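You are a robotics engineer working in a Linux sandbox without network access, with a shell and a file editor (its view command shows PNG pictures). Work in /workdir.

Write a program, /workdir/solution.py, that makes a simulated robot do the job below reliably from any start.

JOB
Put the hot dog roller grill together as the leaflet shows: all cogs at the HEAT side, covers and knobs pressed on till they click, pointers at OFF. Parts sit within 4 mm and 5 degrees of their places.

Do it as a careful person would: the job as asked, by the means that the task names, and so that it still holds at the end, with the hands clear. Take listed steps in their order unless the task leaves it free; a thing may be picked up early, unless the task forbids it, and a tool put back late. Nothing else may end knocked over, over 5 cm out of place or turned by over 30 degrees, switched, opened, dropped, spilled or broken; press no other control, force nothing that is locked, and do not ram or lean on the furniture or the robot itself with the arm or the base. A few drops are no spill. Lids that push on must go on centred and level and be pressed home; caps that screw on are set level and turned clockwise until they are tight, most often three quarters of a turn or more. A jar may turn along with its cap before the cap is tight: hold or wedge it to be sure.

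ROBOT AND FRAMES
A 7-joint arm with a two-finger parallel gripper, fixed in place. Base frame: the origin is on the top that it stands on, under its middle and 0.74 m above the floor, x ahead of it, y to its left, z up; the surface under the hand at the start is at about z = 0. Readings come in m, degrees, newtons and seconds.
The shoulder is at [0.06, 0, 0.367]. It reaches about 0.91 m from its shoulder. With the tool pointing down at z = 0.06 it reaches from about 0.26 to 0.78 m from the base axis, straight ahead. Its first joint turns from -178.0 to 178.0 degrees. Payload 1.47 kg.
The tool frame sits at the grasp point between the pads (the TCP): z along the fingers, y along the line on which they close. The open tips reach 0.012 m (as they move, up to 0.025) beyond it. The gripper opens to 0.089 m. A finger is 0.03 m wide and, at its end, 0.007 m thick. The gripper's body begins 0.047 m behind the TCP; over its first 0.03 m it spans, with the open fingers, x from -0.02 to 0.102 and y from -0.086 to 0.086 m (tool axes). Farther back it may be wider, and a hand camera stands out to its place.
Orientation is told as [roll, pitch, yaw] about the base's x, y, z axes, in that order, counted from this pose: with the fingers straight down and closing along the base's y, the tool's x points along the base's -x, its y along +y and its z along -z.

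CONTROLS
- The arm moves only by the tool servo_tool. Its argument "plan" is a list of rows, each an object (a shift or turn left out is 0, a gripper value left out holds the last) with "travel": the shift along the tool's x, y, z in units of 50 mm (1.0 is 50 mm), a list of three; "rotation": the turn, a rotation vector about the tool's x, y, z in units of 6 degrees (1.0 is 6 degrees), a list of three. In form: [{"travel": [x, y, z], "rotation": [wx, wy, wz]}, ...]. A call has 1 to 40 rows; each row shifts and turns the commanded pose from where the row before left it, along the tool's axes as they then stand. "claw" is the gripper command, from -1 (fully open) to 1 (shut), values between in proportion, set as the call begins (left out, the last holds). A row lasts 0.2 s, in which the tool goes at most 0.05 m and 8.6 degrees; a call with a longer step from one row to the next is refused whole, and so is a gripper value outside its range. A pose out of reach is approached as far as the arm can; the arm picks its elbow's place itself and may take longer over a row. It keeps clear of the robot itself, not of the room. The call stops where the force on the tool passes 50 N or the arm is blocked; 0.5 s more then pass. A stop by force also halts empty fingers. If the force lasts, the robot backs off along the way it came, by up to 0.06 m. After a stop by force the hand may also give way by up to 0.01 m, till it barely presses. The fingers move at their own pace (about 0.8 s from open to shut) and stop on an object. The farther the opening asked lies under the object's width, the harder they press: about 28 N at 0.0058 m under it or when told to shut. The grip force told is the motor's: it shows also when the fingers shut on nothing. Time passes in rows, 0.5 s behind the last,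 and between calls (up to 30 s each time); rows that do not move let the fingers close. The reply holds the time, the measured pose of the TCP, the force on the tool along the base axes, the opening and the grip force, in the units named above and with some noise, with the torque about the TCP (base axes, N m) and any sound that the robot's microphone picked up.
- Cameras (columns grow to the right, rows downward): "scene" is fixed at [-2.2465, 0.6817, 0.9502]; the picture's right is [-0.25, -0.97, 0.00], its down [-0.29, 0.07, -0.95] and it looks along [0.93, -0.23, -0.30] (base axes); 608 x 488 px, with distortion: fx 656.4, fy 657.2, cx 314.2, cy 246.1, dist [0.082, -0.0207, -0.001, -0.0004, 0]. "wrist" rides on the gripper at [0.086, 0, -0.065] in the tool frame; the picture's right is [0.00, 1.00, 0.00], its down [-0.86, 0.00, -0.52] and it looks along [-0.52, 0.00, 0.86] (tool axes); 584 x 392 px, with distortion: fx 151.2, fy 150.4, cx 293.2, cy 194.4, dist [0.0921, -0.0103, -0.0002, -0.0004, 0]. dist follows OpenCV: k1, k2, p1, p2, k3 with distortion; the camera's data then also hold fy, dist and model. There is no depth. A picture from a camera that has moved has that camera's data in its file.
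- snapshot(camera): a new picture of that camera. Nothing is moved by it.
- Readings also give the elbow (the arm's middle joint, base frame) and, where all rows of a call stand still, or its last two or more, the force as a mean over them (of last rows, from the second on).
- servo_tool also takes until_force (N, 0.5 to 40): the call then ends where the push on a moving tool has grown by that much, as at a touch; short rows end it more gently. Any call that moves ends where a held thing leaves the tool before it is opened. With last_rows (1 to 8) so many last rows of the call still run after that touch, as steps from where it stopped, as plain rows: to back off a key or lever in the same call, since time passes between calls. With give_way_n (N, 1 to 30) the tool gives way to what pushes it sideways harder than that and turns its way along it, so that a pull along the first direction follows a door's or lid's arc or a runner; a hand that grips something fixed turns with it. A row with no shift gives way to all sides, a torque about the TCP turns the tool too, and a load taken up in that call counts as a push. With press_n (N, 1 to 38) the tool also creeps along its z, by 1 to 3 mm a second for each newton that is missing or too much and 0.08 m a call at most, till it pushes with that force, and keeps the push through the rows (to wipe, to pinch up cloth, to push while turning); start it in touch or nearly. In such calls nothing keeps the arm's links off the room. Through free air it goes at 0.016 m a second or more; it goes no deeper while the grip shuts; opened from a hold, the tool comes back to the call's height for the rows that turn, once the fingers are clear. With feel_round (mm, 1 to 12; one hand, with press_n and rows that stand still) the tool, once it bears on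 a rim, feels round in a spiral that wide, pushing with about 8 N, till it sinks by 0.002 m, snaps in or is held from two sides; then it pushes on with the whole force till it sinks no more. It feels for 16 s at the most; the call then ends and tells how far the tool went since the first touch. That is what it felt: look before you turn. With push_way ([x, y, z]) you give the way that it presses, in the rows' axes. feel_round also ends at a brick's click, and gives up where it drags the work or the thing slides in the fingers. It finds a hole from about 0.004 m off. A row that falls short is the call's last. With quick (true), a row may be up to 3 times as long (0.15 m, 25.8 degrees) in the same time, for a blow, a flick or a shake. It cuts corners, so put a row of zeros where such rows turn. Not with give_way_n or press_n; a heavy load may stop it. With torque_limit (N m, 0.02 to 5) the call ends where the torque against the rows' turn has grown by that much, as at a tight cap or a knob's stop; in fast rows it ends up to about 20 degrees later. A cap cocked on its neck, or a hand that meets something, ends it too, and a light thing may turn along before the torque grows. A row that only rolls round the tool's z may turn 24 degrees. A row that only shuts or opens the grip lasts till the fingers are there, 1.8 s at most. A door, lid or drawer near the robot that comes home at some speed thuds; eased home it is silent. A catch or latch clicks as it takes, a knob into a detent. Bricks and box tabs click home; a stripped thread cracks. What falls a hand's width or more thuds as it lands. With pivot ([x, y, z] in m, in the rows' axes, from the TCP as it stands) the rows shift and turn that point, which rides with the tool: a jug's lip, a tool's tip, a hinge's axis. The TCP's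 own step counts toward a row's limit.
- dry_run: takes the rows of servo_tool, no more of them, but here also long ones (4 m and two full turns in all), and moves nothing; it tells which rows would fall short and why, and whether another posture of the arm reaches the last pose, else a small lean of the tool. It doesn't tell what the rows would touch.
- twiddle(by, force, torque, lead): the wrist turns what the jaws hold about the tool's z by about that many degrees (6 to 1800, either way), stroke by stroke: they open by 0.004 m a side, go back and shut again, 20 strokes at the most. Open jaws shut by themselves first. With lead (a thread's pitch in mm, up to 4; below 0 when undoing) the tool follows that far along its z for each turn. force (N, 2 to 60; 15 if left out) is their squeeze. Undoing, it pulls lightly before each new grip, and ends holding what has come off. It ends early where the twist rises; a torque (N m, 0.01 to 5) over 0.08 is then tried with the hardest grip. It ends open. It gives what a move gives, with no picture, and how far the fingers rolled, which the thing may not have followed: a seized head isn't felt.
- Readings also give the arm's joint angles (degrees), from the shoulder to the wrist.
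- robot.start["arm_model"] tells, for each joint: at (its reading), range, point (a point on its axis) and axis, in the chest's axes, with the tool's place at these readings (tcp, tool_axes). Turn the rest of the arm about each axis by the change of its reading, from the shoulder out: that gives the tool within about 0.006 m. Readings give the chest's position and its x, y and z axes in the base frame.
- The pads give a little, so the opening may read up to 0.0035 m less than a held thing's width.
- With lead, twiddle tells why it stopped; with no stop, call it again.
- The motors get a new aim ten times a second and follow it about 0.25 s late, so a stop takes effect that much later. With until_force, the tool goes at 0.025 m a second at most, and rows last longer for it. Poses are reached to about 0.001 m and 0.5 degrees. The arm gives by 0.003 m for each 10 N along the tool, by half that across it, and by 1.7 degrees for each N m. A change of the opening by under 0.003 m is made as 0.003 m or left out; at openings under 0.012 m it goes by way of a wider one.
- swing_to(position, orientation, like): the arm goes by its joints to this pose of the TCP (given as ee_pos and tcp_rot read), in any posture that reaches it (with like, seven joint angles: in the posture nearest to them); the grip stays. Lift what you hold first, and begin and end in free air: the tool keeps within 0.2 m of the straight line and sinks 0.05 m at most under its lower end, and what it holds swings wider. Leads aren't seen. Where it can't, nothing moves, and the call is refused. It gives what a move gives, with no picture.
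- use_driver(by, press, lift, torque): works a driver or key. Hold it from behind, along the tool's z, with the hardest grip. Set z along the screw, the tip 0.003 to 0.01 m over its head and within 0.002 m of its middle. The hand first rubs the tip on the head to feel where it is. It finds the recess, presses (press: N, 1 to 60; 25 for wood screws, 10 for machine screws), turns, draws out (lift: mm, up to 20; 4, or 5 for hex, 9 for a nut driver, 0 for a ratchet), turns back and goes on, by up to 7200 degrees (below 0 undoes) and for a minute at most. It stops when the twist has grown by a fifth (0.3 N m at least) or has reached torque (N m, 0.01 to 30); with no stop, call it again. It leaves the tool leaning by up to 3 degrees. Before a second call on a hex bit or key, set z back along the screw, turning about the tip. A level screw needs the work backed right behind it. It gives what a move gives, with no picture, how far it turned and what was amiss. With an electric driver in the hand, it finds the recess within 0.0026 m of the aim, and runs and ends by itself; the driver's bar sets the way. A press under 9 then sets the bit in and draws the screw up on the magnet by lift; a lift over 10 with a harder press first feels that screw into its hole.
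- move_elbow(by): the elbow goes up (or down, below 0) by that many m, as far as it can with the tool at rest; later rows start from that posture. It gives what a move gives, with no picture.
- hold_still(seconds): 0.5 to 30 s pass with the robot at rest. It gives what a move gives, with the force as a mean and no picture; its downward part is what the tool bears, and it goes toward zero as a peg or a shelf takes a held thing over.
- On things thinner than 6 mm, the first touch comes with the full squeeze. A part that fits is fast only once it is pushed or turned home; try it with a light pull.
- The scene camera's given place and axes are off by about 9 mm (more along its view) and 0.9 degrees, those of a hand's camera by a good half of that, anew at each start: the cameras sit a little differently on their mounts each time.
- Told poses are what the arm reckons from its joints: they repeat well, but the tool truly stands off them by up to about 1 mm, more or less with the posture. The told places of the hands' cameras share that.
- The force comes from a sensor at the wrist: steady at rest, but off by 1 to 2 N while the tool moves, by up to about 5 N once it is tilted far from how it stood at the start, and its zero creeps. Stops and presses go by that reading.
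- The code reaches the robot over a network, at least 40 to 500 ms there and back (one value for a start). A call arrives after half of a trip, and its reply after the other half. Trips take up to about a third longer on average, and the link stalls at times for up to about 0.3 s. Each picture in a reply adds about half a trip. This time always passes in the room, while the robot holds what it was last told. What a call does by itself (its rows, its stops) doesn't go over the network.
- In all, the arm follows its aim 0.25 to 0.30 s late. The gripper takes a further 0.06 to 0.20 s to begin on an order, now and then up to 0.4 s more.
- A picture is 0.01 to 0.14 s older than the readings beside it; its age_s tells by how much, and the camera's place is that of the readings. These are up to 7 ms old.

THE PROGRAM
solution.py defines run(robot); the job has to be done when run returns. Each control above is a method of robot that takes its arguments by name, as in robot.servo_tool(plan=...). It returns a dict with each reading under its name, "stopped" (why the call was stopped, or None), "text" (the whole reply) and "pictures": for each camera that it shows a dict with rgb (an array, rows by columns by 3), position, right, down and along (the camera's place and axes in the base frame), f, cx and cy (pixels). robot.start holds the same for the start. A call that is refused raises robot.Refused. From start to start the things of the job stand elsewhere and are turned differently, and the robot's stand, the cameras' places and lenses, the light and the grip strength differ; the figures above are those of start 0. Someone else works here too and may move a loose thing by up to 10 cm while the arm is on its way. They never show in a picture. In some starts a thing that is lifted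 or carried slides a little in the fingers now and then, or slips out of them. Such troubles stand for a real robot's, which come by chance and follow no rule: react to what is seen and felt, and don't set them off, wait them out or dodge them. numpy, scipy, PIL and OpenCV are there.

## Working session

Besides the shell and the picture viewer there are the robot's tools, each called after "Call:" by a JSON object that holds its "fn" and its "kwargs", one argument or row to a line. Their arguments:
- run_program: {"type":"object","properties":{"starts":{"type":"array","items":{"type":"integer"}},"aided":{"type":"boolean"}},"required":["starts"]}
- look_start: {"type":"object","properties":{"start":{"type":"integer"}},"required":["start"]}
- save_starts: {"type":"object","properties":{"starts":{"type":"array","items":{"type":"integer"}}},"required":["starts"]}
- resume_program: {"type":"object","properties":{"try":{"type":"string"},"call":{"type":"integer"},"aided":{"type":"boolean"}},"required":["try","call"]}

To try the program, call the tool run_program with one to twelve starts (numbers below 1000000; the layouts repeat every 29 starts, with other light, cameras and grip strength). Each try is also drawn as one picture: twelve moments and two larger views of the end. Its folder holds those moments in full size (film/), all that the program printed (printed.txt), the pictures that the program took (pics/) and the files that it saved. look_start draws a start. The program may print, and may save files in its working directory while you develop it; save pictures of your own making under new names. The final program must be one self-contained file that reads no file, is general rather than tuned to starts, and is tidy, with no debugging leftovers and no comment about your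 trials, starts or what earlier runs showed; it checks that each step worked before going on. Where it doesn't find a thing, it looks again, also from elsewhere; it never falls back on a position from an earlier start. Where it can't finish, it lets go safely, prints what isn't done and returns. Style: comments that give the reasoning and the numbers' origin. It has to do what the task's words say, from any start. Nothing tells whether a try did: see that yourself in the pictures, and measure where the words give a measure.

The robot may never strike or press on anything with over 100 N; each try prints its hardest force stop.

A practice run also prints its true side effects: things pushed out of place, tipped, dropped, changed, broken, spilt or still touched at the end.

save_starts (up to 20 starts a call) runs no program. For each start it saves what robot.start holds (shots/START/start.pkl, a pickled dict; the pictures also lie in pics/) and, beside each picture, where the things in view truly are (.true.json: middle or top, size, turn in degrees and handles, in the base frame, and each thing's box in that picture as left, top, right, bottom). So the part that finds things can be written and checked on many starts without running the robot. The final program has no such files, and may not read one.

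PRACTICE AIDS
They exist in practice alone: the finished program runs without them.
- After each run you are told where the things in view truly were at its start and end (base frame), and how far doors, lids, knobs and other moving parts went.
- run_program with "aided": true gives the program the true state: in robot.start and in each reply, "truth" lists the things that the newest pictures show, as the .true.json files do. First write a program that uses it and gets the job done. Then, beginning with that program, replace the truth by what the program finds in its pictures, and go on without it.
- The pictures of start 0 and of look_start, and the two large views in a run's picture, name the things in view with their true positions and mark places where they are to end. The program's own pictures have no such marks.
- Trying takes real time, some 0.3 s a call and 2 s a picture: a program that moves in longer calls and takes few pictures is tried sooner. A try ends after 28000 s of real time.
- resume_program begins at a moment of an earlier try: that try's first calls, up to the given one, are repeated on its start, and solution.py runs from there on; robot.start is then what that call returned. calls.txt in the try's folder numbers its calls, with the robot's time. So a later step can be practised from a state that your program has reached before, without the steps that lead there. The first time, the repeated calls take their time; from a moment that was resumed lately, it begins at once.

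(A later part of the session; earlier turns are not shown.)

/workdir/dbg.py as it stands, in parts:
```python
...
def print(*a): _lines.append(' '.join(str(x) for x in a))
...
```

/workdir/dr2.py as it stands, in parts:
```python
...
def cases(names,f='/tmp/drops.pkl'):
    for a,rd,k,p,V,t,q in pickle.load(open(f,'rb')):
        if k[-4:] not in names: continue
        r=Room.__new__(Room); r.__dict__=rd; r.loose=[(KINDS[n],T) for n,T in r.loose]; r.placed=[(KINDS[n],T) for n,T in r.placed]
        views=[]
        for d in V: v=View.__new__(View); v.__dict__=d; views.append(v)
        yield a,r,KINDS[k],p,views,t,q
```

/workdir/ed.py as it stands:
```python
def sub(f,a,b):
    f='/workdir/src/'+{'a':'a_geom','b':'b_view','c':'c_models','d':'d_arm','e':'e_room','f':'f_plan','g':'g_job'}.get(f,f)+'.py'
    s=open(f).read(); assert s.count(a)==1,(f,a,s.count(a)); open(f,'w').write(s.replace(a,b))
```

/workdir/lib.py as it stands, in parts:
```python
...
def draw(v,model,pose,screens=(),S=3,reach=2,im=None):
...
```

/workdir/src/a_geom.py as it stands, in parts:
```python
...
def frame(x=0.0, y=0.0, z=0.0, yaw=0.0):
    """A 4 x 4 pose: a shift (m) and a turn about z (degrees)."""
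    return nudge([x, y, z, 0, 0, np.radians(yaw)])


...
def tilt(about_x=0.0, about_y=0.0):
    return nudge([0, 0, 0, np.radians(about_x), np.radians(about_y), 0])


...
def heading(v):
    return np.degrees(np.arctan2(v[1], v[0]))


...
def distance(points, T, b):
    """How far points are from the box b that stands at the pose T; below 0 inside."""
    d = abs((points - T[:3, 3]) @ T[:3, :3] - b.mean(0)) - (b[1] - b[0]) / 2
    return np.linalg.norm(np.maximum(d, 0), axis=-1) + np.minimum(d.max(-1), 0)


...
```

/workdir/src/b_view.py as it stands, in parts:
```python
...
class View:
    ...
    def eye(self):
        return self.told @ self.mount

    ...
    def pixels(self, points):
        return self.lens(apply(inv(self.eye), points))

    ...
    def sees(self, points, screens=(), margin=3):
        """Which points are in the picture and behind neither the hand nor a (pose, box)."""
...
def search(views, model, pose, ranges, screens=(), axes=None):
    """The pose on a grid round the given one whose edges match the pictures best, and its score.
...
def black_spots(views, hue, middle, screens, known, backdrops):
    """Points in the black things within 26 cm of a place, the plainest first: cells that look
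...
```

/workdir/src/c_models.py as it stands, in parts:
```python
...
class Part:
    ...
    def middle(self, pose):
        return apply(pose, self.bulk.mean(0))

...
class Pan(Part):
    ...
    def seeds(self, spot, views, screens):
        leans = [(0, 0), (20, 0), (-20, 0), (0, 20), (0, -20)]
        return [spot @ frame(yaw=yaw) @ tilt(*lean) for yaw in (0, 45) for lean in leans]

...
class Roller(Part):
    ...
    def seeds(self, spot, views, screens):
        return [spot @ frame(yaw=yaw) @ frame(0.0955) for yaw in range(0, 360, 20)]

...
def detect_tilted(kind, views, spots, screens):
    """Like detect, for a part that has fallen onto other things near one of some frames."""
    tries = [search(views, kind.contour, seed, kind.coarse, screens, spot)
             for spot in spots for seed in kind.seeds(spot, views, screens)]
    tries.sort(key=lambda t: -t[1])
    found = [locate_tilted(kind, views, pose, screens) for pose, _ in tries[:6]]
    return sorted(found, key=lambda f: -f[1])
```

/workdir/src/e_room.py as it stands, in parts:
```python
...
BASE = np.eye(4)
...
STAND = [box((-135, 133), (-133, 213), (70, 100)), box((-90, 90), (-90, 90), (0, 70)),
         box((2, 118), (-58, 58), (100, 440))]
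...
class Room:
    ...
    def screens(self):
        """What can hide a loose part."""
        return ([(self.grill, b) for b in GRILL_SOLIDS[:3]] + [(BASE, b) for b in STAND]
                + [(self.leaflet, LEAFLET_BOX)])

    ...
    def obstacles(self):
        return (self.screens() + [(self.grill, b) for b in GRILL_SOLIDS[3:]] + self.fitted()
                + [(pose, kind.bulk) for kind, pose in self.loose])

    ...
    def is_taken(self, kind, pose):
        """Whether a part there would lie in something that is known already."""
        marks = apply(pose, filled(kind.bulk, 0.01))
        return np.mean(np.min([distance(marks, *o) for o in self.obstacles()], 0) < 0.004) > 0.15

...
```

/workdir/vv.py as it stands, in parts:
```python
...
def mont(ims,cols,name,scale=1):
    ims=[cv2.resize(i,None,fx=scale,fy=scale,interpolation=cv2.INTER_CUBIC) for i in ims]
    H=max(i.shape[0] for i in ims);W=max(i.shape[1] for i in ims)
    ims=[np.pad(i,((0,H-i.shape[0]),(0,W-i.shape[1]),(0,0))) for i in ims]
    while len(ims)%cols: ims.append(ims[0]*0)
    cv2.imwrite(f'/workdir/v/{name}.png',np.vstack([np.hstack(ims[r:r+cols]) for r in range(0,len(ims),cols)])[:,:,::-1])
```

```bash
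cd /workdir && cat src/g_job.py; cat dbg.py
```

```text
# ---------------------------------------------------------------- the job

# The leaflet's steps in their order, with each part's pose on the grill.
STEPS = ([(PAN, frame(0, 0.03, 0.05))]
         + [(ROLLER, frame(0.0004, y * MM, 0.086)) for y in (102, 66, 30, -6, -42)]
         + [(COVER, frame(x, 0.03, 0.1, 90)) for x in (-0.12, 0.12)]
         + [(KNOB, frame(x, -0.108, 0.0504, 90)) for x in (-0.085, 0.085)])


def on_grill(pose):
    return pose[2, 3] > 0.045


class Job:
    def __init__(self, robot):
        self.arm = Arm(robot)
        self.room = None
        self.held = None        # (kind, its pose in the tool's frame)
        self.view = None        # the latest one
        self.focus = None       # where to look first if something goes wrong
        self.surveys = 0

    @property
    def wanted(self):
        """The kinds of the parts that aren't in yet."""
        return [kind for kind, _ in STEPS[len(self.room.placed) if self.room else 0:]]

    # ------------------------------------------------------------ looking

    def look(self):
        self.view = self.arm.look()
        return self.view

    def look_from(self, pose):
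        """A view from high up, before the room is known."""
        self.arm.glide(pose)
        self.arm.servo(pose)
        return self.look()

    def begin(self, attempt):
        """Find the grill, calibrate the camera on it, and map the table."""
        arm = self.arm
        arm.mount[:] = np.eye(4)
        arm.servo(at_height(arm.aim, 0.4))
        views = [self.look_from(hand_pose(0.36, polar(arm.aim)[1] + (0, 40, -40)[attempt], 0.4, 0, 10))]
        bearing = polar(spot_grill(views))[1] + 8 * attempt
        views += [self.look_from(hand_pose(0.42, bearing + turn, 0.36, 0, 20)) for turn in (45, -45, 0)]
        grill, share = find_grill(views[-1], spot_grill(views), 60, range(0, 360, 30))
        print('first', share)  # DEV
        if share > 0.55:
            r, bearing = polar(grill)
            close = [self.look_from(hand_pose(max(r, 0.28), bearing, 0.24, roll)) for roll in (-100, 0, 100)]
            grill, share = calibrate(close, views, grill)
            print('grill', grill[:2, 3].round(4), round(heading(grill[:, 0]), 1), round(share, 2), (arm.mount[:3, 3] / MM).round(1), Rotation.from_matrix(arm.mount[:3, :3]).as_rotvec(degrees=True).round(2))  # DEV
            _pk.dump((grill, arm.mount), open('cal.pkl', 'wb'))  # DEV
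        if share < 0.7:
            raise Trouble('the grill is not to be seen')
        self.room = Room(views + close, grill)
        self.room.take_stock(views + close, self.wanted)

    def survey(self, around=None):
        """Look over the table in reach, or round a pose, from other places each time."""
        room = self.room
        points = np.dstack([room.ground.points[..., :2], room.heights()])[::8, ::8].reshape(-1, 3)
        middle, reach = (SHOULDER, 0.86) if around is None else (around[:3, 3], 0.2)
        points = points[(distance(points, *room.table) < 0)
                        & (np.linalg.norm((points - middle)[:, :2], axis=1) < reach)]
        self.surveys += 1
        poses = vantages(room, self.view, points, *((0.28, 6) if around is None else (0.22, 4)), self.surveys)
        print('  survey', around is None, [tuple(float(x) for x in stance(T)[[0, 1, 3]].round(2)) for T in poses])  # DEV
        views = []
        for pose in poses:
            self.travel(pose)
            views.append(self.look())
        room.take_stock(views, self.wanted)

    def refind_grill(self):
        """It stands loose, so it may have been moved."""
        room = self.room
        r, bearing = polar(room.grill)
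        self.travel(hand_pose(max(r, 0.28), bearing, 0.28))
        view, screens = self.look(), room.fitted()
        grill, share = fit([view], grill_edges, room.grill, (3, 3, 0, 0, 0, 1), (4, 3, 2), screens)
        print('  refind grill', ((inv(room.grill) @ grill)[:3, 3] / MM).round(1), round(share, 2))  # DEV
        if share < 0.8:
            found, better = find_grill(view, room.grill, 110, (-30, 0, 30))
            if better > share + 0.1:
                grill = fit([view], grill_edges, at_height(found, 0), (5, 5, 0, 0, 0, 1))[0]
        if np.any(np.greater(apart(grill, room.grill), (0.002, 0.7))):
            room.grill = grill

    def local_grill(self, view):
        """The grill as a close view shows it; a part in that view shares its errors."""
        room = self.room
        screens = room.fitted() + ([(view.tool @ self.held[1], self.held[0].bulk)] if self.held else [])
        grill, share = fit([view], grill_edges, room.grill, (1, 1, 0.5, 0, 0, 0.2), screens=screens)
        shown = sum(len(P) for _, P, _ in visible_edges(view, grill_edges, room.grill, screens))
        print('  local grill', ((inv(room.grill) @ grill)[:3, 3] / MM).round(1), round(heading((inv(room.grill) @ grill)[:, 0]), 2), round(share, 2), shown)  # DEV
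        if shown > 40 and share < 0.45:
            raise Trouble('the grill is not where it was')
        return grill

    def refind(self, kind, pose, views):
        """Settle a loose part on close views; whoever else works here may have moved it."""
        screens = [] if on_grill(pose) else self.room.screens()
        found, share = locate(kind, views, pose, screens)
        print('  refind', ((inv(pose) @ found)[:3, 3] / MM).round(1), round(heading((inv(pose) @ found)[:, 0]), 1), round(found[2, 2], 1), round(share, 2), self.err(kind, found))  # DEV
        if share > kind.likely - 0.1:
            pose[:] = kind.refine(found, views, screens)
        elif not on_grill(pose):
            self.room.forget(pose)
            raise Trouble('it is not where it was seen')

    def measure_grip(self, view):
        """See how the part sits in the fingers, in which it may slide."""
        kind, grip = self.held
        pose, share = kind.in_hand(view, view.tool @ grip, self.room.screens() + self.room.fitted())
        new = inv(view.tool) @ pose
        print('  grip', ((new[:3, 3] - grip[:3, 3]) / MM).round(1), Rotation.from_matrix(new[:3, :3] @ grip[:3, :3].T).as_rotvec(degrees=True).round(1), round(share, 2), self.err(kind, pose, view.tool))  # DEV
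        if share > 0.4:
            self.held = kind, new

    # ------------------------------------------------------------ moving

    def load(self, sag=True):
        """Points through what the hand holds, in the tool's frame."""
        if not self.held:
            return np.zeros((0, 3))
        kind, grip = self.held
        return apply(grip, filled(kind.bulk - np.outer([sag, 0], [0, 0, kind.sag]), 0.02))

    def way_out(self, points):
        """Where to go up from; what lies under the stand's plate is drawn out first."""
        start = self.arm.aim
        ways = [(0, start)]
        for yaw, length in itertools.product(range(0, 360, 45), (0.02, 0.05)):
            way = frame(yaw=heading(start[:, 0]) + yaw)[:3, 0]
            ways.append((3 + 30 * length, shifted(start, way * length)))
        best, least = start, np.inf
        for cost, T in sorted(ways, key=first):
            if cost < least:
                poses = np.vstack([sweep(start, T)[1:], sweep(T, aloft(T))])
                cost += strain(aloft(T)) + crowding(self.room, poses, points, 0.008)
                if cost < least:
                    best, least = T, cost
        return best

    def travel(self, target):
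        """Go to a pose, leaving and arriving upright. Low down, the last stretch ends at a touch."""
        arm, room = self.arm, self.room
        hand = hand_points(round(arm.gap, 3))
        start = self.way_out(np.vstack([hand, self.load(sag=False)]))
        if start is not arm.aim:
            print('  draw out', ((start - arm.aim)[:3, 3] / MM).round())  # DEV
            arm.servo(start, 0.01)
        # The tips stand 8 mm beyond the hand's points.
        points = np.vstack([hand, self.load(), [[0, 0, TIP]]])
        way = self.held and best_route(room, low_routes(room, start, target, points, self.load()), points)
        if self.held: print('  route', way and [(float(round(polar(T)[0], 2)), round(polar(T)[1]), round(T[2, 3] / MM)) for T in way])  # DEV
        way = way or best_route(room, high_routes(start, target), points)
        if not way:
            raise Trouble('the way is blocked')
        for pose in way:
            distance, angle = apart(arm.aim, pose)
            if angle > 1 or np.hypot(*(pose - arm.aim)[:2, 3]) > 0.005:
                arm.glide(pose)
            elif distance > 0.0005:
                arm.servo(pose, 0.02 if self.held else 0.03)
        arm.servo(target, **({'step': 0.005, 'until_force': 8} if arm.aim[2, 3] > target[2, 3] + 0.002 else {}))
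        if np.any(np.greater(apart(arm.tool, target), (0.005, 2))):
            raise Trouble('the arm met something')

    def touch(self, target):
        """Bring the shut fingers down onto something that should be at a tool pose."""
        self.arm.servo(raised(target, -0.006), 0.002, until_force=3)
        return self.arm.tool[2, 3] - target[2, 3]

    # ------------------------------------------------------------ picking

    def approach(self, kind, ways):
        """Choose a part, go over it, and see exactly how it lies. Returns its pose and the move."""
        arm, room = self.arm, self.room
        self.focus = None
        if not room.lying(kind):
            raise Trouble('it is not to be seen')
        # One that lies on the grill or on top of others is in the way, so it goes first.
        pose = self.focus = min(room.lying(kind), key=lambda T: (
            -max(T[2, 3], 0.03), best_way(room, kind, T, ways)[0]))
        move = next_move(room, kind, pose, ways)
        self.travel(raised(pose @ move.grasp, 0.1))
        views = [self.look()]
        self.refind(kind, pose, views)
        move = next_move(room, kind, pose, ways)
        print('  plan', move.how, _f(stance(pose @ move.grasp), 2), _f(stance((room.grill if move.how == 'fit' else BASE) @ move.end @ move.grasp), 2))  # DEV
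        arm.fingers(0 if move.how == 'drag' else kind.opening)
        if np.any(np.greater(apart(arm.aim, raised(pose @ move.grasp, 0.1)), (0.03, 20))):
            self.travel(raised(pose @ move.grasp, 0.1))
        arm.servo(raised(pose @ move.grasp, 0.035))
        before = pose.copy()
        self.refind(kind, pose, [self.look()] + views)
        if apart(before, pose)[1] > 25:
            return self.approach(kind, ways)
        arm.servo(raised(pose @ move.grasp, 0.03))
        return pose, move

    def take(self, kind, pose, grasp):
        arm, room = self.arm, self.room
        target = pose @ grasp
        room.forget(pose)
        room.failures.append(target)
        arm.servo(target, 0.005, until_force=5)
        if apart(arm.tool, target)[0] > 0.003:
            raise Trouble('the fingers met something')
        arm.fingers(0)
        if abs(arm.gap - kind.width) > 0.003:
            arm.fingers(kind.opening)
            raise Trouble('the fingers missed it')
        room.failures.pop()
        arm.width = kind.width
        # The fingers have centred the part between them.
        self.held = kind, inv(grasp) @ frame(z=target[2, 3] - arm.tool[2, 3])
        arm.servo(raised(arm.aim, 0.02), 0.005)
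        self.measure_grip(self.look())

    def drag(self, pose, move):
        """4 N let the pads' rubber take a part along."""
        arm = self.arm
        self.touch(pose @ move.grasp)
        arm.servo(shifted(arm.aim, (move.end - pose)[:3, 3]), 0.006,
                  press_n=4, push_way=arm.down, give_way_n=10)
        arm.servo(raised(arm.aim, 0.045))
        pose[:] = move.end

    # ------------------------------------------------------------ putting in

    def let_go(self):
        self.arm.fingers(self.held[0].release)
        self.held = None
        self.arm.servo(raised(self.arm.aim, 0.045), 0.01)

    def park(self, spot):
        """Set the held part down on the table."""
        kind, grip = self.held
        self.focus = spot
        self.travel(raised(spot @ inv(grip), 0.035))
        self.arm.servo(raised(spot @ inv(grip), -0.012), 0.002, until_force=4)
        self.let_go()
        self.room.loose.append((kind, spot))

    def lower_in(self, end):
        """Lower the held part onto its place. Returns how far over that it came to rest."""
        arm, room = self.arm, self.room
        kind = self.held[0]

        def place(grill):
            return grill @ end @ inv(self.held[1])

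        self.focus = room.grill
        self.travel(raised(place(room.grill), kind.hover + 0.003))
        # A roller has the least play, 3 mm along its axis.
        for shift in (0, 1.2, -1.2):
            if shift:
                arm.servo(raised(place(room.grill), kind.hover + 0.003))
            view = self.look()
            self.measure_grip(view)
            grill = self.local_grill(view)
            target = shifted(place(grill), (grill @ end)[:3, 0] * shift * MM)
            arm.servo(raised(target, kind.hover))
            arm.clicked = False
            arm.servo(raised(target, -0.005), 0.002, until_force=6, give_way_n=2)
            print('  touch at', ((inv(grill) @ arm.tool - inv(grill) @ target)[:3, 3] / MM).round(1), round(apart(arm.tool, target)[1], 1))  # DEV
            if arm.tool[2, 3] - target[2, 3] < kind.seated:
                return arm.tool[2, 3] - target[2, 3]
        room.failures.append(target)
        raise Trouble('it does not go in')

    def press_home(self, forces):
        for force in forces:
            if not self.arm.clicked:
                self.arm.press(force)

    def feel(self, kind, goal, ways):
        """Press on a part's top with the shut fingers. Returns how much too high it is."""
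        arm, room = self.arm, self.room
        top = apply(room.grill @ goal, [0, 0, kind.top])
        target = min((fingertip(room.grill @ end @ grasp, top) for _, grasp, end in ways),
                     key=lambda T: stand(room, T, 0))
        arm.fingers(0)
        self.travel(raised(target, 0.025))
        high = self.touch(target)
        if kind.clicks and high < 0.004:
            self.press_home((18, 26, 34))
        arm.servo(raised(arm.aim, 0.03))
        print('  felt', round(high / MM, 1), arm.clicked)  # DEV
        return high

    def inspect(self, kind, goal):
        """A part's place on the grill and its pose there, as seen from above the spot where it
        was let go or else from two others. The pose is None if none of them shows it."""
        room = self.room
        marks = apply(room.grill @ goal, corners(kind.bulk))
        for vantage in [aloft(self.arm.aim)] + vantages(room, self.view, marks, 0.19, 2, self.surveys):
            self.travel(vantage)
            place = self.local_grill(self.look()) @ goal
            pose = kind.as_fitted(self.view, place, room.fitted())
            if pose is not None:
                break
        return place, pose

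    def put_in(self, goal, end, ways):
        """Fit the held part and check it. One that isn't right counts as loose again."""
        arm, room = self.arm, self.room
        kind = self.held[0]
        high = self.lower_in(end)
        if kind.clicks:
            # Knobs click by 18 N and covers by 24; from 28 on they slide in the fingers.
            self.press_home((14, 20, 26))
        self.let_go()
        place, pose = self.inspect(kind, goal)
        print('  RESULT', kind.name, arm.clicked, pose is not None and ((inv(place) @ pose)[:3, 3] / MM).round(1), pose is not None and round(heading((inv(place) @ pose)[:, 0]), 1), self.err(kind, room.grill @ goal))  # DEV
        good = pose is not None and np.all(np.less(apart(pose, place), (0.003, 3)))
        if good and kind.clicks and not arm.clicked:
            self.feel(kind, goal, ways)
            good = arm.clicked
        elif good and kind is ROLLER and abs(high) > 0.0025:
            # It has slid in the fingers, or an axle hangs on a block, 14 mm up.
            good = self.feel(kind, goal, ways) < 0.003
        if good:
            room.placed.append((kind, goal))
        else:
            room.loose.append((kind, place if pose is None else pose))

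    # ------------------------------------------------------------ the steps

    def set_aside(self):
        kind, grip = self.held
        for spot in free_spots(self.room, kind, self.arm.tool):
            if stand(self.room, raised(spot, 0.01) @ inv(grip), kind.release) < 8:
                return self.park(spot)
        raise Trouble('there is no room to set it down')

    def recover(self, kind):
        """Get the hand free and up, and see where things are now."""
        arm, room = self.arm, self.room
        at_grill = self.focus is room.grill
        if self.held and arm.width:
            self.set_aside()
        elif self.held:
            _drop(self)  # DEV
            self.focus, self.held = arm.tool @ self.held[1], None
        if at_grill:
            self.refind_grill()
        if self.focus is not None:
            self.survey(self.focus)
        if len(room.lying(kind)) < self.wanted.count(kind):
            self.survey()

    def step(self):
        """One move toward fitting the next part."""
        kind, goal = STEPS[len(self.room.placed)]
        ways = ways_in(self.room, kind, goal)
        if not ways:
            raise Trouble('the hand cannot get to its place')
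        pose, move = self.approach(kind, ways)
        if move.how == 'drag':
            return self.drag(pose, move)
        self.take(kind, pose, move.grasp)
        if move.how == 'park':
            return self.park(move.end)
        self.put_in(goal, move.end, ways)

    def work(self):
        """Go through the steps; a part is given up after 12 moves that didn't fit it."""
        troubled, tries = False, collections.Counter()
        while self.wanted and tries[len(self.wanted)] < (12 if self.room else 3):
            kind = self.wanted[0]
            tries[len(self.wanted)] += 1
            print('==', kind.name, 11 - len(self.wanted))  # DEV
            try:
                if not self.room:
                    self.begin(tries[len(STEPS)] - 1)
                elif troubled:
                    self.recover(kind)
                troubled = False
                self.step()
            except (Trouble, self.arm.robot.Refused) as trouble:
                print(f'Trouble with the {kind.name}: {trouble}.')
                troubled = True

    def retire(self):
        """Let go of what is held, and lift the hand clear."""
        arm = self.arm
        with contextlib.suppress(Trouble, arm.robot.Refused):
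            if self.held and arm.width:
                self.set_aside()
        with contextlib.suppress(Trouble, arm.robot.Refused):
            if self.held and arm.width:
                arm.servo(at_height(arm.aim, 0.02), 0.005, until_force=4)
                self.let_go()
            self.held = None
            if self.room:
                self.travel(at_height(arm.aim, max(arm.aim[2, 3], 0.24)))

    def err(self, kind, pose, axes=None):  # DEV
        return _err(self.arm.robot, kind, pose, axes)  # DEV


def run(robot):
    job = Job(robot)
    job.work()
    job.retire()
    if job.wanted:
        print('Not done:', ', '.join(kind.name for kind in job.wanted))
    if job.room:  # DEV
        job.travel(hand_pose(max(polar(job.room.grill)[0], 0.3), polar(job.room.grill)[1], 0.24))  # DEV
        _final(job)  # DEV


# ==== development only
import pickle as _pk, time as _tm, builtins as _bi
_lines=[]
def print(*a): _lines.append(' '.join(str(x) for x in a))
def wrap(d): return (d+180)%360-180
def _f(v,n=1,s=1): return '['+' '.join(f'{x*s:.{n}f}' for x in v)+']'
class Rec:
    def __init__(s,r):
        s._r=r; s.start=r.start; s.Refused=r.Refused; s.log=[('start',{},r.start)]; s.truth=r.start.get('truth')
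    def __getattr__(s,n):
        def f(**k):
            try: out=getattr(s._r,n)(**k)
            except s.Refused as e:
                s.log.append((n,k,str(e))); print(f'  #{len(s.log)-1} {n} REFUSED',e); raise
            s.log.append((n,k,out))
            if out.get('truth'): s.truth=out['truth']
            kk=' '.join(f"{a[:5]}={len(b) if a=='plan' else (round(b,2) if isinstance(b,float) else b)}" for a,b in k.items() if a not in('position','orientation','like'))
            if n=='snapshot': print(f'  #{len(s.log)-1} snap')
            elif 'ee_pos' in out:
                known=('time_s','ee_pos','tcp_rot','force','moment','finger_gap','grasp_force','joint angles','elbow','chest position','chest axes','text','pictures','truth','stopped','mean force')
                st=(out['stopped'] or '').replace('the force on the tool changed by as much as was asked','TOUCH').split('; the commanded')[0]
                print(f'  #{len(s.log)-1} {n[:5]}',kk,'t%.0f'%out['time_s'],_f(out['ee_pos'],1,1000),_f(out['tcp_rot']),'F'+_f(out['force']),'M'+_f(out['moment'],2),'g%.1f'%(out['finger_gap']*1000),'q'+_f(out['joint angles'],0),st,{a:b for a,b in out.items() if a not in known and not a.startswith(('joints allow','stopped in'))} or '')
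            else: print(f'  #{len(s.log)-1} {n}',out.get('text','')[:300])
            return out
        return f
_run=run
def run(robot):
    r=Rec(robot)
    try: _run(r)
    finally:
        _pk.dump(r.log,open('log.pkl','wb'))
        print('cpu',_tm.process_time())
        open('trace.txt','w').write('\n'.join(_lines)+'\n')
def _err(r,kind,pose,axes=None):
    """truth minus estimate, in the part's (or given) axes"""
    T=[t for t in (r.truth or []) if t['name']==kind.name]
    if not T: return ''
    c=apply(pose,kind.bulk.mean(0))
    t=min(T,key=lambda t:np.linalg.norm(np.array(t['centre'])-c))
    R=(pose if axes is None else axes)[:3,:3]
    a=wrap(t['yaw']+(90 if kind in(COVER,KNOB) else 0)-heading(pose[:,0])); per={PAN:90,COVER:180}.get(kind,360); a=(a+per/2)%per-per/2
    return 'TRUE'+_f(R.T@(np.array(t['centre'])-c),1,1000)+f' yaw{a:.1f} tilt{t["tilt"]}'
def _drop(job):
    arm=job.arm; k,g=job.held; p=(arm.tool@g)[:3,3]; arm.robot.hold_still(seconds=1); arm.look()
    T=sorted([t for t in arm.robot.truth or [] if t['name']==k.name],key=lambda t:np.hypot(*(t['centre']-p)[:2]))
    print('  DROPPED',k.name,'from',_f(p,0,1000),'grill frame',_f(apply(inv(job.room.grill),p),0,1000),[(t['centre'],t['yaw'],t['tilt'],t['foot_top_z']) for t in T[:2]])
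def _final(job):
    job.arm.look(); T=job.arm.robot.truth or []
    g=[t for t in T if t['name']=='roller grill']
    if not g: return
    G=frame(*g[0]['centre'][:2],0,g[0]['yaw']); out=[]; bad=0
    for kind,goal in STEPS:
        c=kind.middle(G@goal); C=[t for t in T if t['name']==kind.name]
        if not C: out.append('?'); bad+=1; continue
        t=min(C,key=lambda t:np.linalg.norm(t['centre']-c)); d=(t['centre']-c)*1000
        per={PAN:90,COVER:180}.get(kind,360); a=(t['yaw']-g[0]['yaw']+per/2)%per-per/2
        bad+=np.linalg.norm(d)>3.5 or abs(a)>4 or d[2]>0.9
        out.append(f'{np.linalg.norm(d):.0f}/{a:.0f}')
    print('FINAL','BAD' if bad else 'ok',' '.join(out))
```

```bash
cd /workdir && cat dr.py dr2.py t29.py t30.py t28.py e7.py sm.sh tr.sh ed.py lib.py; ls /tmp/drops.pkl
```

```text
from lib import *
KINDS={k.name:k for k in (PAN,ROLLER,COVER,KNOB)}
def cases(pat):
    for d in sorted(glob.glob(f'/workdir/runs/{pat}*/notes.pkl')):
        run=d.split('/')[-2]; G,V=load(run); V.pop(0); S=list(V.values())[:7]; room=Room(S,G); strays=[]
        for n in pickle.load(open(d,'rb')):
            views=[v for i,v in V.items() if n['calls'][0]<=i<n['calls'][1]]
            kind=KINDS[n['kind']]; room.placed=[(KINDS[k],g) for k,g in n['placed']]
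            T={}
            for v in views:
                for t in v.truth or []: T[t['name'],tuple(np.round(t['centre'],2))]=t
            T=list(T.values())
            C=[t for t in T if t['name']==kind.name and not any(np.linalg.norm(k.middle(G@g)-t['centre'])<0.005 for k,g in room.placed) and not any(np.linalg.norm(np.array(s['centre'])-t['centre'])<0.012 for s in strays) and not (kind is ROLLER and abs(t['centre'][2]-0.0235)<0.001)]
            t=min(C,key=lambda t:np.linalg.norm((kind.middle(n['pose'])-t['centre'])[:2])) if C else None
            room.loose=[tpose(x) for x in T if tpose(x)[0] and x is not t and x['centre'][2]<0.025]
            yield run,room,kind,n['pose'],views,t,list(strays)
            if t: strays.append(t)
if __name__=='__main__':
    ims=[]
    for run,room,kind,p,views,t,strays in cases(sys.argv[1]):
        if kind.name[-4:] not in sys.argv[2] or not views: continue
        print(run,kind.name,len(views),t and (t['centre'],t['yaw'],t['tilt']))
        c=np.array(t['centre']) if t else p[:3,3]
        v=min(views,key=lambda v:np.linalg.norm(v.eye[:3,3]-c)+1-v.sees(c[None])[0]); u=v.pixels(c).astype(int)
        im=np.pad(u8(v),((150,150),(150,150),(0,0)))[u[1]+40:u[1]+260,u[0]+40:u[0]+260]
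        if im.size: ims.append(im)
    mont(ims,4,'b',1.5)
from lib import *
KINDS={k.name:k for k in (PAN,ROLLER,COVER,KNOB)}
def cases(names,f='/tmp/drops.pkl'):
    for a,rd,k,p,V,t,q in pickle.load(open(f,'rb')):
        if k[-4:] not in names: continue
        r=Room.__new__(Room); r.__dict__=rd; r.loose=[(KINDS[n],T) for n,T in r.loose]; r.placed=[(KINDS[n],T) for n,T in r.placed]
        views=[]
        for d in V: v=View.__new__(View); v.__dict__=d; views.append(v)
        yield a,r,KINDS[k],p,views,t,q
from dr import *
import copy
C=[]; ims=[]
for run,room,kind,p,views,t,strays in cases('028'):
    if not views: continue
    c=np.array(t['centre']); q=None
    if kind is ROLLER:
        q=max((search(views,kind.contour,frame(*c,t['yaw']+a)@tilt(about_y=b),{4:(6,1),5:(4,1)},room.screens()) for a in (0,180) for b in range(-48,49,12)),key=lambda x:x[1])
        sc=q[1]; q,sh=fit(views,kind.contour,q[0],(1,1,1,0,1,1),screens=room.screens())
        spots=black_spots(views,room.hue,p[:3,3],room.screens(),room.obstacles(),[(BASE,b) for b in STAND]); cog=apply(q,[-0.0955,0,0])
        print(run[-2:],round(sc),round(sh,2),kind.plausible(q,views,room.screens()),'pitch',round(np.degrees(np.arcsin(q[2,0]))),(min(spots,key=lambda s:np.linalg.norm(s-cog))-cog).round(3),[round(v.sees(apply(q,filled(kind.bulk,0.02)),room.screens()).mean(),1) for v in views])
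        v=min(views,key=lambda v:np.linalg.norm(v.eye[:3,3]-c)+1-v.sees(c[None])[0]); u=(v.pixels(c)*2).astype(int)
        ims.append(np.pad(draw(v,kind.contour,q,room.screens(),S=2),((300,300),(300,300),(0,0)))[u[1]+135:u[1]+465,u[0]+135:u[0]+465])
    r=copy.copy(room); r.ground=None
    for v in views: v.slopes={}
    C.append((run,r,kind.name,p,views,t,q))
for x in C: x[1].loose=[(k.name,T) for k,T in x[1].loose]; x[1].placed=[(k.name,T) for k,T in x[1].placed]
pickle.dump([(a,r.__dict__,k,p,[v.__dict__ for v in V],t,q) for a,r,k,p,V,t,q in C],open('/tmp/drops.pkl','wb'))
mont(ims,4,'b')
from dr2 import *
ims=[]
for run,room,kind,p,views,t,q in cases('ller knob'):
    c=np.array(t['centre']) if q is None else apply(q,[-0.0955,0,0])
    spots=black_spots(views,room.hue,p[:3,3],room.screens(),room.obstacles(),[(BASE,b) for b in STAND])
    print(run[-2:],kind.name[-4:],c.round(2),[(i,((s-c)*1000).round().tolist()) for i,s in enumerate(spots) if np.linalg.norm(s-c)<0.03],len(spots),[int(v.sees(c[None],room.screens())[0]) for v in views],[round(float(map_coordinates(Ground.classify(v,room.hue)[...,2],v.pixels(c[None]).T[::-1],order=1)[0]),1) for v in views])
    if not any(np.linalg.norm(s-c)<0.03 for s in spots):
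        for v in views:
            u=v.pixels(c).astype(int); im=np.pad(u8(v),((150,150),(150,150),(0,0)))[u[1]+110:u[1]+190,u[0]+110:u[0]+190]
            ims.append(im if im.shape==(80,80,3) else np.zeros((80,80,3),np.uint8))
mont(ims,8,'b',2)
from dr import *
import time
ims=[]
for run,room,kind,p,views,t,strays in cases(sys.argv[1]):
    if kind.name[-4:] not in sys.argv[2] or not views: continue
    t0=time.time()
    spots=black_spots(views,room.hue,p[:3,3],room.screens(),room.obstacles(),[(BASE,b) for b in STAND])
    c=np.array(t['centre']); R={ROLLER:0.11,COVER:0.11,KNOB:0.03}[kind]
    spots=[s for s in spots if distance(s,*room.table)<-0.01]
    t1=time.time()
    F=detect_tilted(kind,views,[frame(*s) for s in spots],room.screens())
    print(run[-2:],kind.name[-6:],t['tilt'],[i for i,s in enumerate(spots) if np.linalg.norm(s-c)<R],len(spots),' '.join(f'{np.linalg.norm(kind.middle(q)-c)*1000:.0f}/{sh:.2f}'+('T' if room.is_taken(kind,q) else '') for q,sh in F),f'{t1-t0:.0f}+{time.time()-t1:.0f}s',F and round(np.degrees(np.arccos(F[0][0][2,2]))),flush=True)
    if F:
        v=min(views,key=lambda v:np.linalg.norm(v.eye[:3,3]-c)+1-v.sees(c[None])[0]); u=(v.pixels(c)*2).astype(int)
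        im=np.pad(draw(v,kind.contour,F[0][0],room.screens(),S=2),((300,300),(300,300),(0,0)))[u[1]+135:u[1]+465,u[0]+135:u[0]+465]
        if im.size: ims.append(im)
mont(ims,4,'b')

def run(robot):
    job=Job(robot); arm=job.arm
    job.begin(0); room=job.room
    rng=np.random.default_rng(int(abs(room.grill[0,3]*1e6+arm.mount[0,3]*1e7)))
    notes=[]
    def place():
        for _ in range(3):
            try:
                n=len(room.placed); job.step()
                if len(room.placed)>n: return
            except Trouble as e:
                print('Trouble',e)
                try: job.recover(job.wanted[0])
                except Trouble as e: print('Trouble',e)
    def drop(kind,goal,far):
        try:
            ways=ways_in(room,kind,goal)
            pose,move=job.approach(kind,ways)
            if move.how!='fit': return
            job.take(kind,pose,move.grasp)
            B=room.grill@move.end@inv(job.held[1]); v=(arm.aim-B)[:3,3]*[1,1,0]
            B=shifted(B,v/np.linalg.norm(v)*min(far,np.linalg.norm(v)-0.03)); B=raised(B,kind.hover+0.003 if kind is KNOB and far<0.02 else 0.058 if kind is not KNOB else 0.085)
            B=frame(*B[:3,3],rng.normal()*far*120)@frame(*-B[:3,3])@B
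            job.travel(B)
            p=arm.tool@job.held[1]; arm.fingers(0.07); job.held=None
            arm.servo(raised(arm.aim,0.05)); arm.fingers(0)
            n0=len(robot.log); job.survey(p)
            print('DROP',kind.name,round(far,2),_f(apply(inv(room.grill),p[:3,3]),0,1000))
            notes.append(dict(kind=kind.name,pose=p,calls=(n0,len(robot.log)),placed=[(k.name,g) for k,g in room.placed],loose=[(k.name,g) for k,g in room.loose]))
            _pk.dump(notes,open('notes.pkl','wb'))
            room.loose=[l for l in room.loose if np.hypot(*(l[1]-p)[:2,3])>0.06 or l[0] is not kind]
        except Trouble as e:
            print('Trouble',e)
            if job.held: arm.fingers(0.07); job.held=None
    k=rng.integers(0,4)
    for _ in range(1+k): place()
    drop(ROLLER,STEPS[1+k][1],rng.uniform(0.01,0.13))
    drop(ROLLER,STEPS[2+k][1],rng.uniform(0.15,0.3))
    drop(COVER,STEPS[7][1],rng.uniform(0.0,0.05))
    drop(KNOB,STEPS[9][1],rng.uniform(0.0,0.06))
    drop(COVER,STEPS[6][1],rng.uniform(0.0,0.1))
    drop(KNOB,STEPS[8][1],rng.uniform(0.0,0.12))
# short summary of runs
for d in "$@"; do for f in /workdir/runs/$d*/trace.txt; do echo "--- $(basename $(dirname $f))"; grep -E "^==|Trouble|DROP|FINAL|Not done|felt|plan (park|drag)|RESULT.*False False|REFUSED" $f | awk '/^==/{p=$NF;next}{print "["p"] "$0}' | sed 's/Trouble with the //' | cut -c1-210 | uniq -c | sed 's/^ *1 //'; done; done
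for d in "$@"; do for f in /workdir/runs/$d*/trace.txt; do echo "--- $f"; grep -v -E "^  #|stock" $f | cut -c1-170; grep -E "REFUSED|left the|passed|blocked" $f | cut -c1-260; done; done
def sub(f,a,b):
    f='/workdir/src/'+{'a':'a_geom','b':'b_view','c':'c_models','d':'d_arm','e':'e_room','f':'f_plan','g':'g_job'}.get(f,f)+'.py'
    s=open(f).read(); assert s.count(a)==1,(f,a,s.count(a)); open(f,'w').write(s.replace(a,b))
import glob,pickle,sys,os
for _f in sorted(glob.glob('/workdir/src/[a-y]_*.py')): exec(compile(open(_f).read(),_f,'exec'))
from vv import mont
def toolpose(r):
    T=np.eye(4); T[:3,:3]=Rotation.from_euler('xyz',r['tcp_rot'],degrees=True).as_matrix()@np.diag([-1.,1,-1]); T[:3,3]=r['ee_pos']; return T
def oldview(run,n,mount):
    d=pickle.load(open(f'/workdir/runs/{run}/{n}.pkl','rb'))
    v=View(d['pictures']['wrist'],toolpose(d['last']),d['last']['finger_gap'],mount); v.info=d; return v
def draw(v,model,pose,screens=(),S=3,reach=2,im=None):
    if im is None: im=cv2.resize(v.rgb,None,fx=S,fy=S,interpolation=cv2.INTER_CUBIC).clip(0,255).astype(np.uint8)
    for ch,P,n in visible_edges(v,model,pose,screens):
        uv=v.pixels(apply(pose,P))
        o,w=find_edges(v,ch,uv,n,reach)
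        for u,oo,ww in zip(uv,o,w):
            c=(0,0,255) if ww<0.15 else ((0,255,0) if abs(oo)<0.7 else (255,0,255))
            cv2.circle(im,tuple(((u+.5)*S*8-4).astype(int)),8,c,-1,cv2.LINE_AA,3)
    return im
def ortho(v,T,O,ex,ey,w,h,res,step=10,lab=''):
    O=np.array(O,float); ex=np.array(ex,float); ey=np.array(ey,float)
    a=(np.arange(int(w/res))+.5)*res; b=(np.arange(int(h/res))+.5)*res
    u=v.pixels(apply(T,(O+a[None,:,None]*ex+b[:,None,None]*ey)*MM)).astype(np.float32)
    im=cv2.remap(v.rgb,u[...,0],u[...,1],cv2.INTER_CUBIC).clip(0,255).astype(np.uint8); ov=im.copy()
    a0=O@np.abs(ex); b0=O@np.abs(ey); sa=ex.sum(); sb=ey.sum()
    for t in range(-300,300,step):
        x=int((t-a0)*sa/res); y=int((t-b0)*sb/res)
        for I in (im,ov):
            if 0<=x<im.shape[1]: cv2.putText(I,str(t),(x+1,10),0,0.33,(0,255,255))
            if 0<=y<im.shape[0]: cv2.putText(I,str(t),(0,y-1),0,0.33,(0,255,255))
        if 0<=x<im.shape[1]: cv2.line(ov,(x,0),(x,9999),(0,255,255),1)
        if 0<=y<im.shape[0]: cv2.line(ov,(0,y),(9999,y),(0,255,255),1)
    im=cv2.addWeighted(im,0.75,ov,0.25,0); cv2.putText(im,lab,(30,28),0,0.5,(255,255,0))
    return im
def logviews(run,mount):
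    L=pickle.load(open(glob.glob(f'/workdir/runs/{run}*/log.pkl')[0],'rb')); V={}; last=L[0][2]
    for i,(n,k,o) in enumerate(L):
        if isinstance(o,dict) and 'ee_pos' in o: last=o
        if n in('snapshot','start'):
            V[i]=View(o['pictures']['wrist'],toolpose(last),last['finger_gap'],mount); V[i].truth=o.get('truth')
    return V
def u8(v): return v.rgb.astype(np.uint8)

def tpose(t):
    k={'drip pan':PAN,'roller':ROLLER,'bearing cover':COVER,'control knob':KNOB}.get(t['name'])
    return k,frame(*t['centre'][:2],t['centre'][2] if k is ROLLER else t['foot_top_z'][0],t['yaw']+(90 if k in(COVER,KNOB) else 0))
def gmap(g): return (np.dstack([g.solid*(1-0.6*g.dark),g.solid*(1-g.red)*(1-0.6*g.dark),g.solid*(1-g.red)])*np.where(g.seen,255,90)[...,None]).astype(np.uint8)[::-1,::-1]
def survey(run):
    d=glob.glob(f'/workdir/runs/{run}*')[0]
    G,m=pickle.load(open(d+'/cal.pkl','rb')); V=logviews(d.split('/')[-1],m); V.pop(0)
    S=list(V.values())[:7]; T={}
    for v in S:
        for x in v.truth or []: T[(x['name'],tuple(x['centre']))]=x
    return G,S,list(T.values())
def foot(t):
    return apply(frame(*t['centre'][:2],0,t['yaw']),np.array([[1,1,0],[-1,1,0],[-1,-1,0],[1,-1,0]])*np.array(t['size'])/2)
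def overlay(im,g,pts,c,closed=True):
    p=((pts[:,:2]-g.origin)/g.cell); n=im.shape[0]-1
    cv2.polylines(im,[np.c_[n-p[:,1],n-p[:,0]].round().astype(np.int32)],closed,c,1)
def load(run):
    d=glob.glob(f'/workdir/runs/{run}*')[0]
    G,m=pickle.load(open(d+'/cal.pkl','rb')); return G,logviews(d.split('/')[-1],m)
def heldviews(V,name):
    out=[]
    for i,v in V.items():
        T=[t for t in v.truth or [] if t['name']==name]
        k=T and tpose(T[0])[0]
        if T and abs(v.gap-k.width)<0.002:
            t=min(T,key=lambda t:np.linalg.norm((np.array(t['centre'])-v.tool[:3,3])))
            p=frame(*t['centre'],tpose(t)[1][0,0]*0+heading(tpose(t)[1][:,0]))@frame(z=-k.bulk.mean(0)[2])
            if np.linalg.norm(p[:3,3]-v.tool[:3,3])<0.1: out.append((i,v,p,t))
    return out
def wrap(d): return (d+180)%360-180
/tmp/drops.pkl
```

```bash
cd /workdir && cat > t31.py <<'E'
from dr2 import *
import time
ims=[]
names=sys.argv[1]
for run,room,kind,p,views,t,q in cases(names):
    t0=time.time()
    spots=black_spots(views,room.hue,p[:3,3],room.screens(),room.obstacles(),[(BASE,b) for b in STAND])
    c=np.array(t['centre'])
    spots=[s for s in spots if distance(s,*room.table)<-0.01]
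    t1=time.time()
    F=detect_tilted(kind,views,spots,room.screens())
    print(run[-2:],kind.name[-6:],t['tilt'],c.round(3),len(spots),' '.join(f'{np.linalg.norm(kind.middle(q)-c)*1000:.0f}/{sh:.2f}'+('T' if room.is_taken(kind,q) else '') for q,sh in F),f'{t1-t0:.0f}+{time.time()-t1:.0f}s',F and round(np.degrees(np.arccos(F[0][0][2,2]))),flush=True)
    if F:
        v=min(views,key=lambda v:np.linalg.norm(v.eye[:3,3]-c)+1-v.sees(c[None])[0]); u=(v.pixels(c)*2).astype(int)
        im=np.pad(draw(v,kind.contour,F[0][0],room.screens(),S=2),((300,300),(300,300),(0,0)))[u[1]+135:u[1]+465,u[0]+135:u[0]+465]
        if im.size: ims.append(im)
mont(ims,4,'b')
E
python3 - <<'E'
from ed import sub
sub('c','''    tries = [search(views, kind.contour, seed, kind.coarse, screens, spot)
             for spot in spots for seed in kind.seeds(spot, views, screens)]''','''    tries = [search(views, kind.contour, seed, kind.coarse, screens, frame(*spot, heading(seed[:, 0])))
             for spot in spots for seed in kind.seeds(frame(*spot), views, screens)]''')
sub('c',"coarse = {1: (4, 4), 2: (8, 8), 4: (45, 3), 5: (10, 2)}","coarse = {1: (4, 4), 2: (8, 4), 4: (12, 3), 5: (10, 2)}")
sub('c',"return [spot @ frame(yaw=yaw) @ frame(0.0955) for yaw in range(0, 360, 20)]","""return [spot @ frame(z=-0.006, yaw=yaw) @ tilt(about_y=pitch) @ frame(0.0955)
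                for yaw in range(0, 360, 20) for pitch in (-27, 0, 27)]""")
E
time python3 t31.py ller
```

```text
62 roller 38 [0.362 0.147 0.093] 8 1/0.78T 1/0.78T 22/0.40T 15/0.37T 154/0.00T 222/0.00T 2+29s 17
62 roller 142 [0.327 0.332 0.057] 8 193/0.85T 193/0.84T 72/0.33 72/0.32 23/0.00T 12/0.00 2+27s 17
64 roller 130 [0.42  0.082 0.066] 8 1/0.78 1/0.78 143/0.41T 40/0.38 158/0.30T 170/0.00 2+24s 32
64 roller 148 [0.352 0.362 0.036] 8 23/0.56 18/0.51T 36/0.43 152/0.34 159/0.00 146/0.00T 1+26s 2
65 roller 36 [ 0.356 -0.179  0.098] 8 0/0.87T 0/0.87T 312/0.48T 305/0.46 343/0.44T 267/0.00T 2+31s 20
65 roller 51 [ 0.32  -0.056  0.079] 8 160/0.84T 224/0.48T 251/0.48T 245/0.47T 236/0.44T 288/0.00T 2+33s 15
66 roller 24 [ 0.335 -0.117  0.097] 8 1/0.81T 1/0.80T 1/0.80T 373/0.48T 71/0.43 42/0.34 2+26s 19
66 roller 35 [0.267 0.099 0.032] 8 20/0.54T 10/0.47 10/0.47 10/0.46 45/0.46 44/0.45 2+32s 7
70 roller 18 [0.322 0.182 0.096] 8 1/0.85T 1/0.85T 1/0.84T 91/0.72T 91/0.72T 294/0.43T 2+25s 18
70 roller 17 [0.258 0.407 0.039] 8 4/0.56 12/0.48T 50/0.41 37/0.40 54/0.38 47/0.34 2+27s 15
real	4m58.010s
user	5m2.491s
sys	0m6.900s
```

View /workdir/v/b.png

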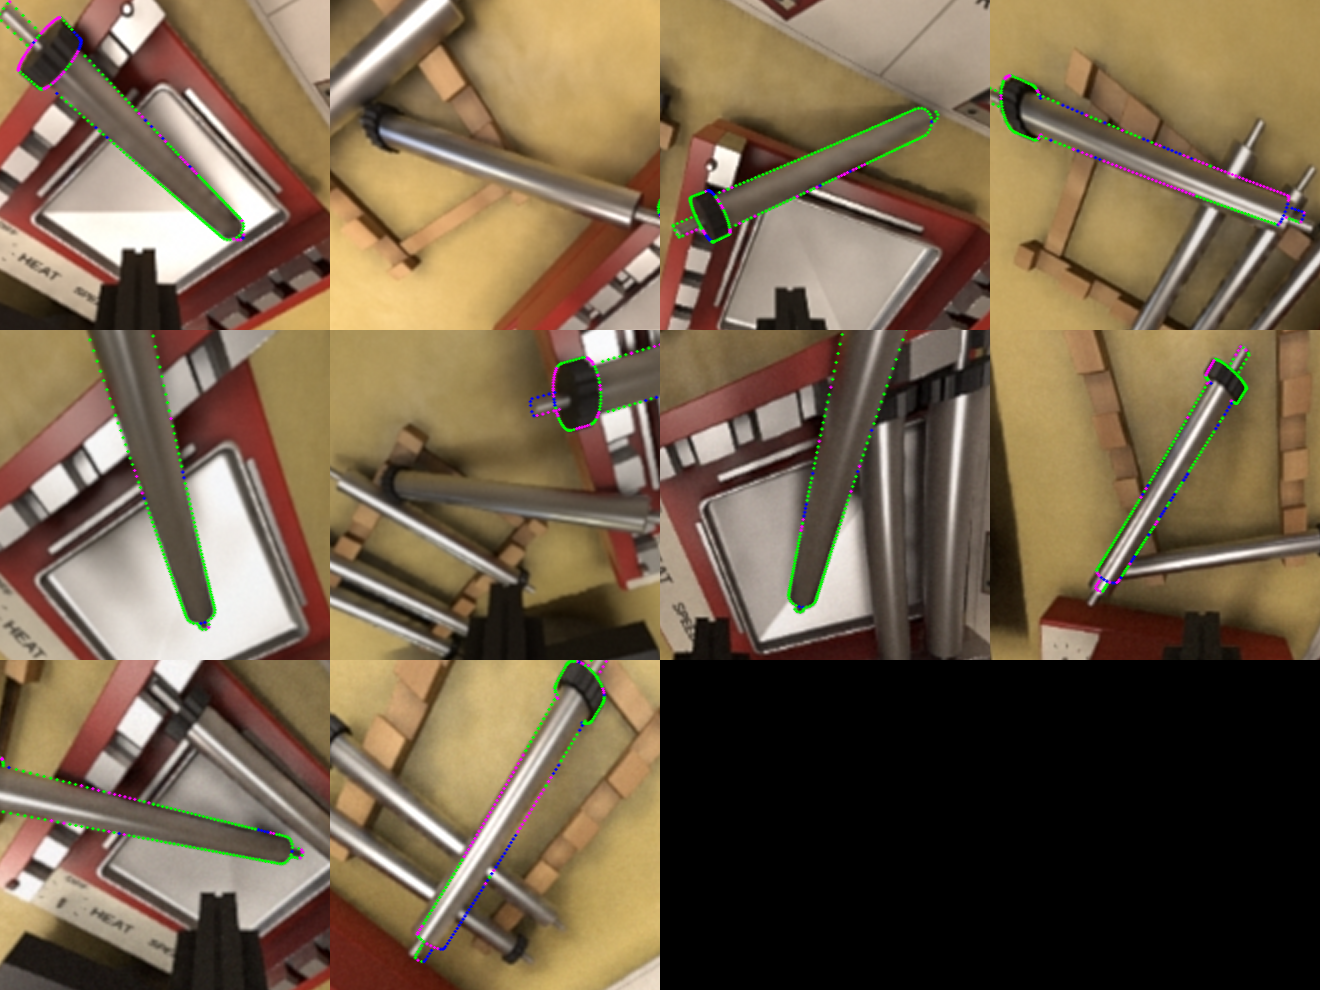

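```bash
cd /workdir && grep -H DROPPED runs/0*/trace.txt | sed 's#runs/##; s#/trace.txt:##' | cut -c1-190; for r in 024 025 026 027; do for d in runs/${r}_*; do echo -n "$(basename $d):$(grep -c DROPPED $d/trace.txt) "; done; done
```

```text
017_start30  DROPPED [{'name': 'drip pan', 'centre': [0.006, -0.299, 0.009], 'size': [0.16, 0.16, 0.018], 'yaw': 180.0, 'tilt': 0, 'foot_top_z': [0.0, 0.018]}]
017_start30  DROPPED [{'name': 'bearing cover', 'centre': [0.349, -0.512, 0.008], 'size': [0.03, 0.208, 0.016], 'yaw': -7.0, 'tilt': 0, 'foot_top_z': [0.0, 0.016]}, {'name': 'bearing cover',
017_start30  DROPPED [{'name': 'control knob', 'centre': [0.26, -0.488, 0.01], 'size': [0.032, 0.032, 0.02], 'yaw': -81.0, 'tilt': 180, 'foot_top_z': [0.0, 0.02]}, {'name': 'control knob', '
017_start35  DROPPED [{'name': 'roller', 'centre': [0.388, 0.035, 0.086], 'size': [0.238, 0.032, 0.032], 'yaw': -84.0, 'tilt': 34, 'foot_top_z': [0.064, 0.108]}, {'name': 'roller', 'centre':
017_start35  DROPPED [{'name': 'control knob', 'centre': [0.187, -0.402, 0.015], 'size': [0.032, 0.032, 0.02], 'yaw': -83.0, 'tilt': 95, 'foot_top_z': [-0.006, 0.037]}, {'name': 'control kno
018_start30  DROPPED roller from [260 47 44] grill frame [-266 6 44] [([0.258, 0.048, 0.023], -14.0, 11, [0.004, 0.042]), ([0.248, 0.001, 0.023], 167.0, 5, [0.006, 0.041])]
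018_start30  DROPPED control knob from [202 -781 21] grill frame [556 -106 21] [([0.201, -0.783, 0.01], 106.0, 0, [0.0, 0.02]), ([0.157, -0.141, 0.06], -86.0, 0, [0.05, 0.07])]
018_start35  DROPPED roller from [299 313 44] grill frame [-287 47 44] [([0.3, 0.314, 0.023], 2.0, 11, [0.004, 0.042]), ([0.3, 0.266, 0.024], 2.0, 3, [0.007, 0.04])]
026_start35  DROPPED bearing cover from [322 -249 55] grill frame [274 5 55] [([0.322, -0.249, 0.008], -26.0, 0, [0.0, 0.016]), ([0.302, 0.146, 0.108], 97.0, 0, [0.1, 0.116])]
026_start36  DROPPED control knob from [188 -412 132] grill frame [156 -105 132] [([0.196, -0.417, 0.01], -8.0, 0, [0.0, 0.02]), ([0.187, -0.17, 0.06], -90.0, 0, [0.05, 0.07])]
027_start33  DROPPED control knob from [204 -164 55] grill frame [283 -54 55] [([0.209, -0.204, 0.015], -45.0, 95, [-0.008, 0.039]), ([0.184, 0.207, 0.06], -94.0, 0, [0.05, 0.07])]
027_start39  DROPPED roller from [417 19 110] grill frame [1 -5 110] [([0.417, 0.018, 0.086], -41.0, 11, [0.067, 0.105]), ([0.44, 0.046, 0.086], -42.0, 11, [0.067, 0.105])]
027_start39  DROPPED roller from [267 169 69] grill frame [-211 7 69] [([0.271, 0.17, 0.023], -146.0, 11, [0.004, 0.042]), ([0.44, 0.046, 0.086], -42.0, 11, [0.067, 0.105])]
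027_start39  DROPPED roller from [290 -192 49] grill frame [45 -248 49] [([0.3, -0.197, 0.014], -30.0, 101, [-0.008, 0.036]), ([0.418, 0.018, 0.086], -41.0, 11, [0.067, 0.105])]
027_start50  DROPPED drip pan from [175 -536 76] grill frame [243 -122 76] [([0.175, -0.537, 0.009], 6.0, 0, [0.0, 0.018])]
027_start50  DROPPED roller from [378 -51 68] grill frame [-226 116 68] [([0.38, -0.038, 0.033], -51.0, 14, [-0.01, 0.076]), ([0.258, -0.01, 0.023], -17.0, 13, [0.004, 0.042])]
024_start36:0 025_start36:0 026_start30:0 026_start33:0 026_start35:1 026_start36:1 027_start30:0 027_start33:1 027_start35:0 027_start39:3 027_start44:0 027_start50:2 027_start54:0 027_start57:0 
```

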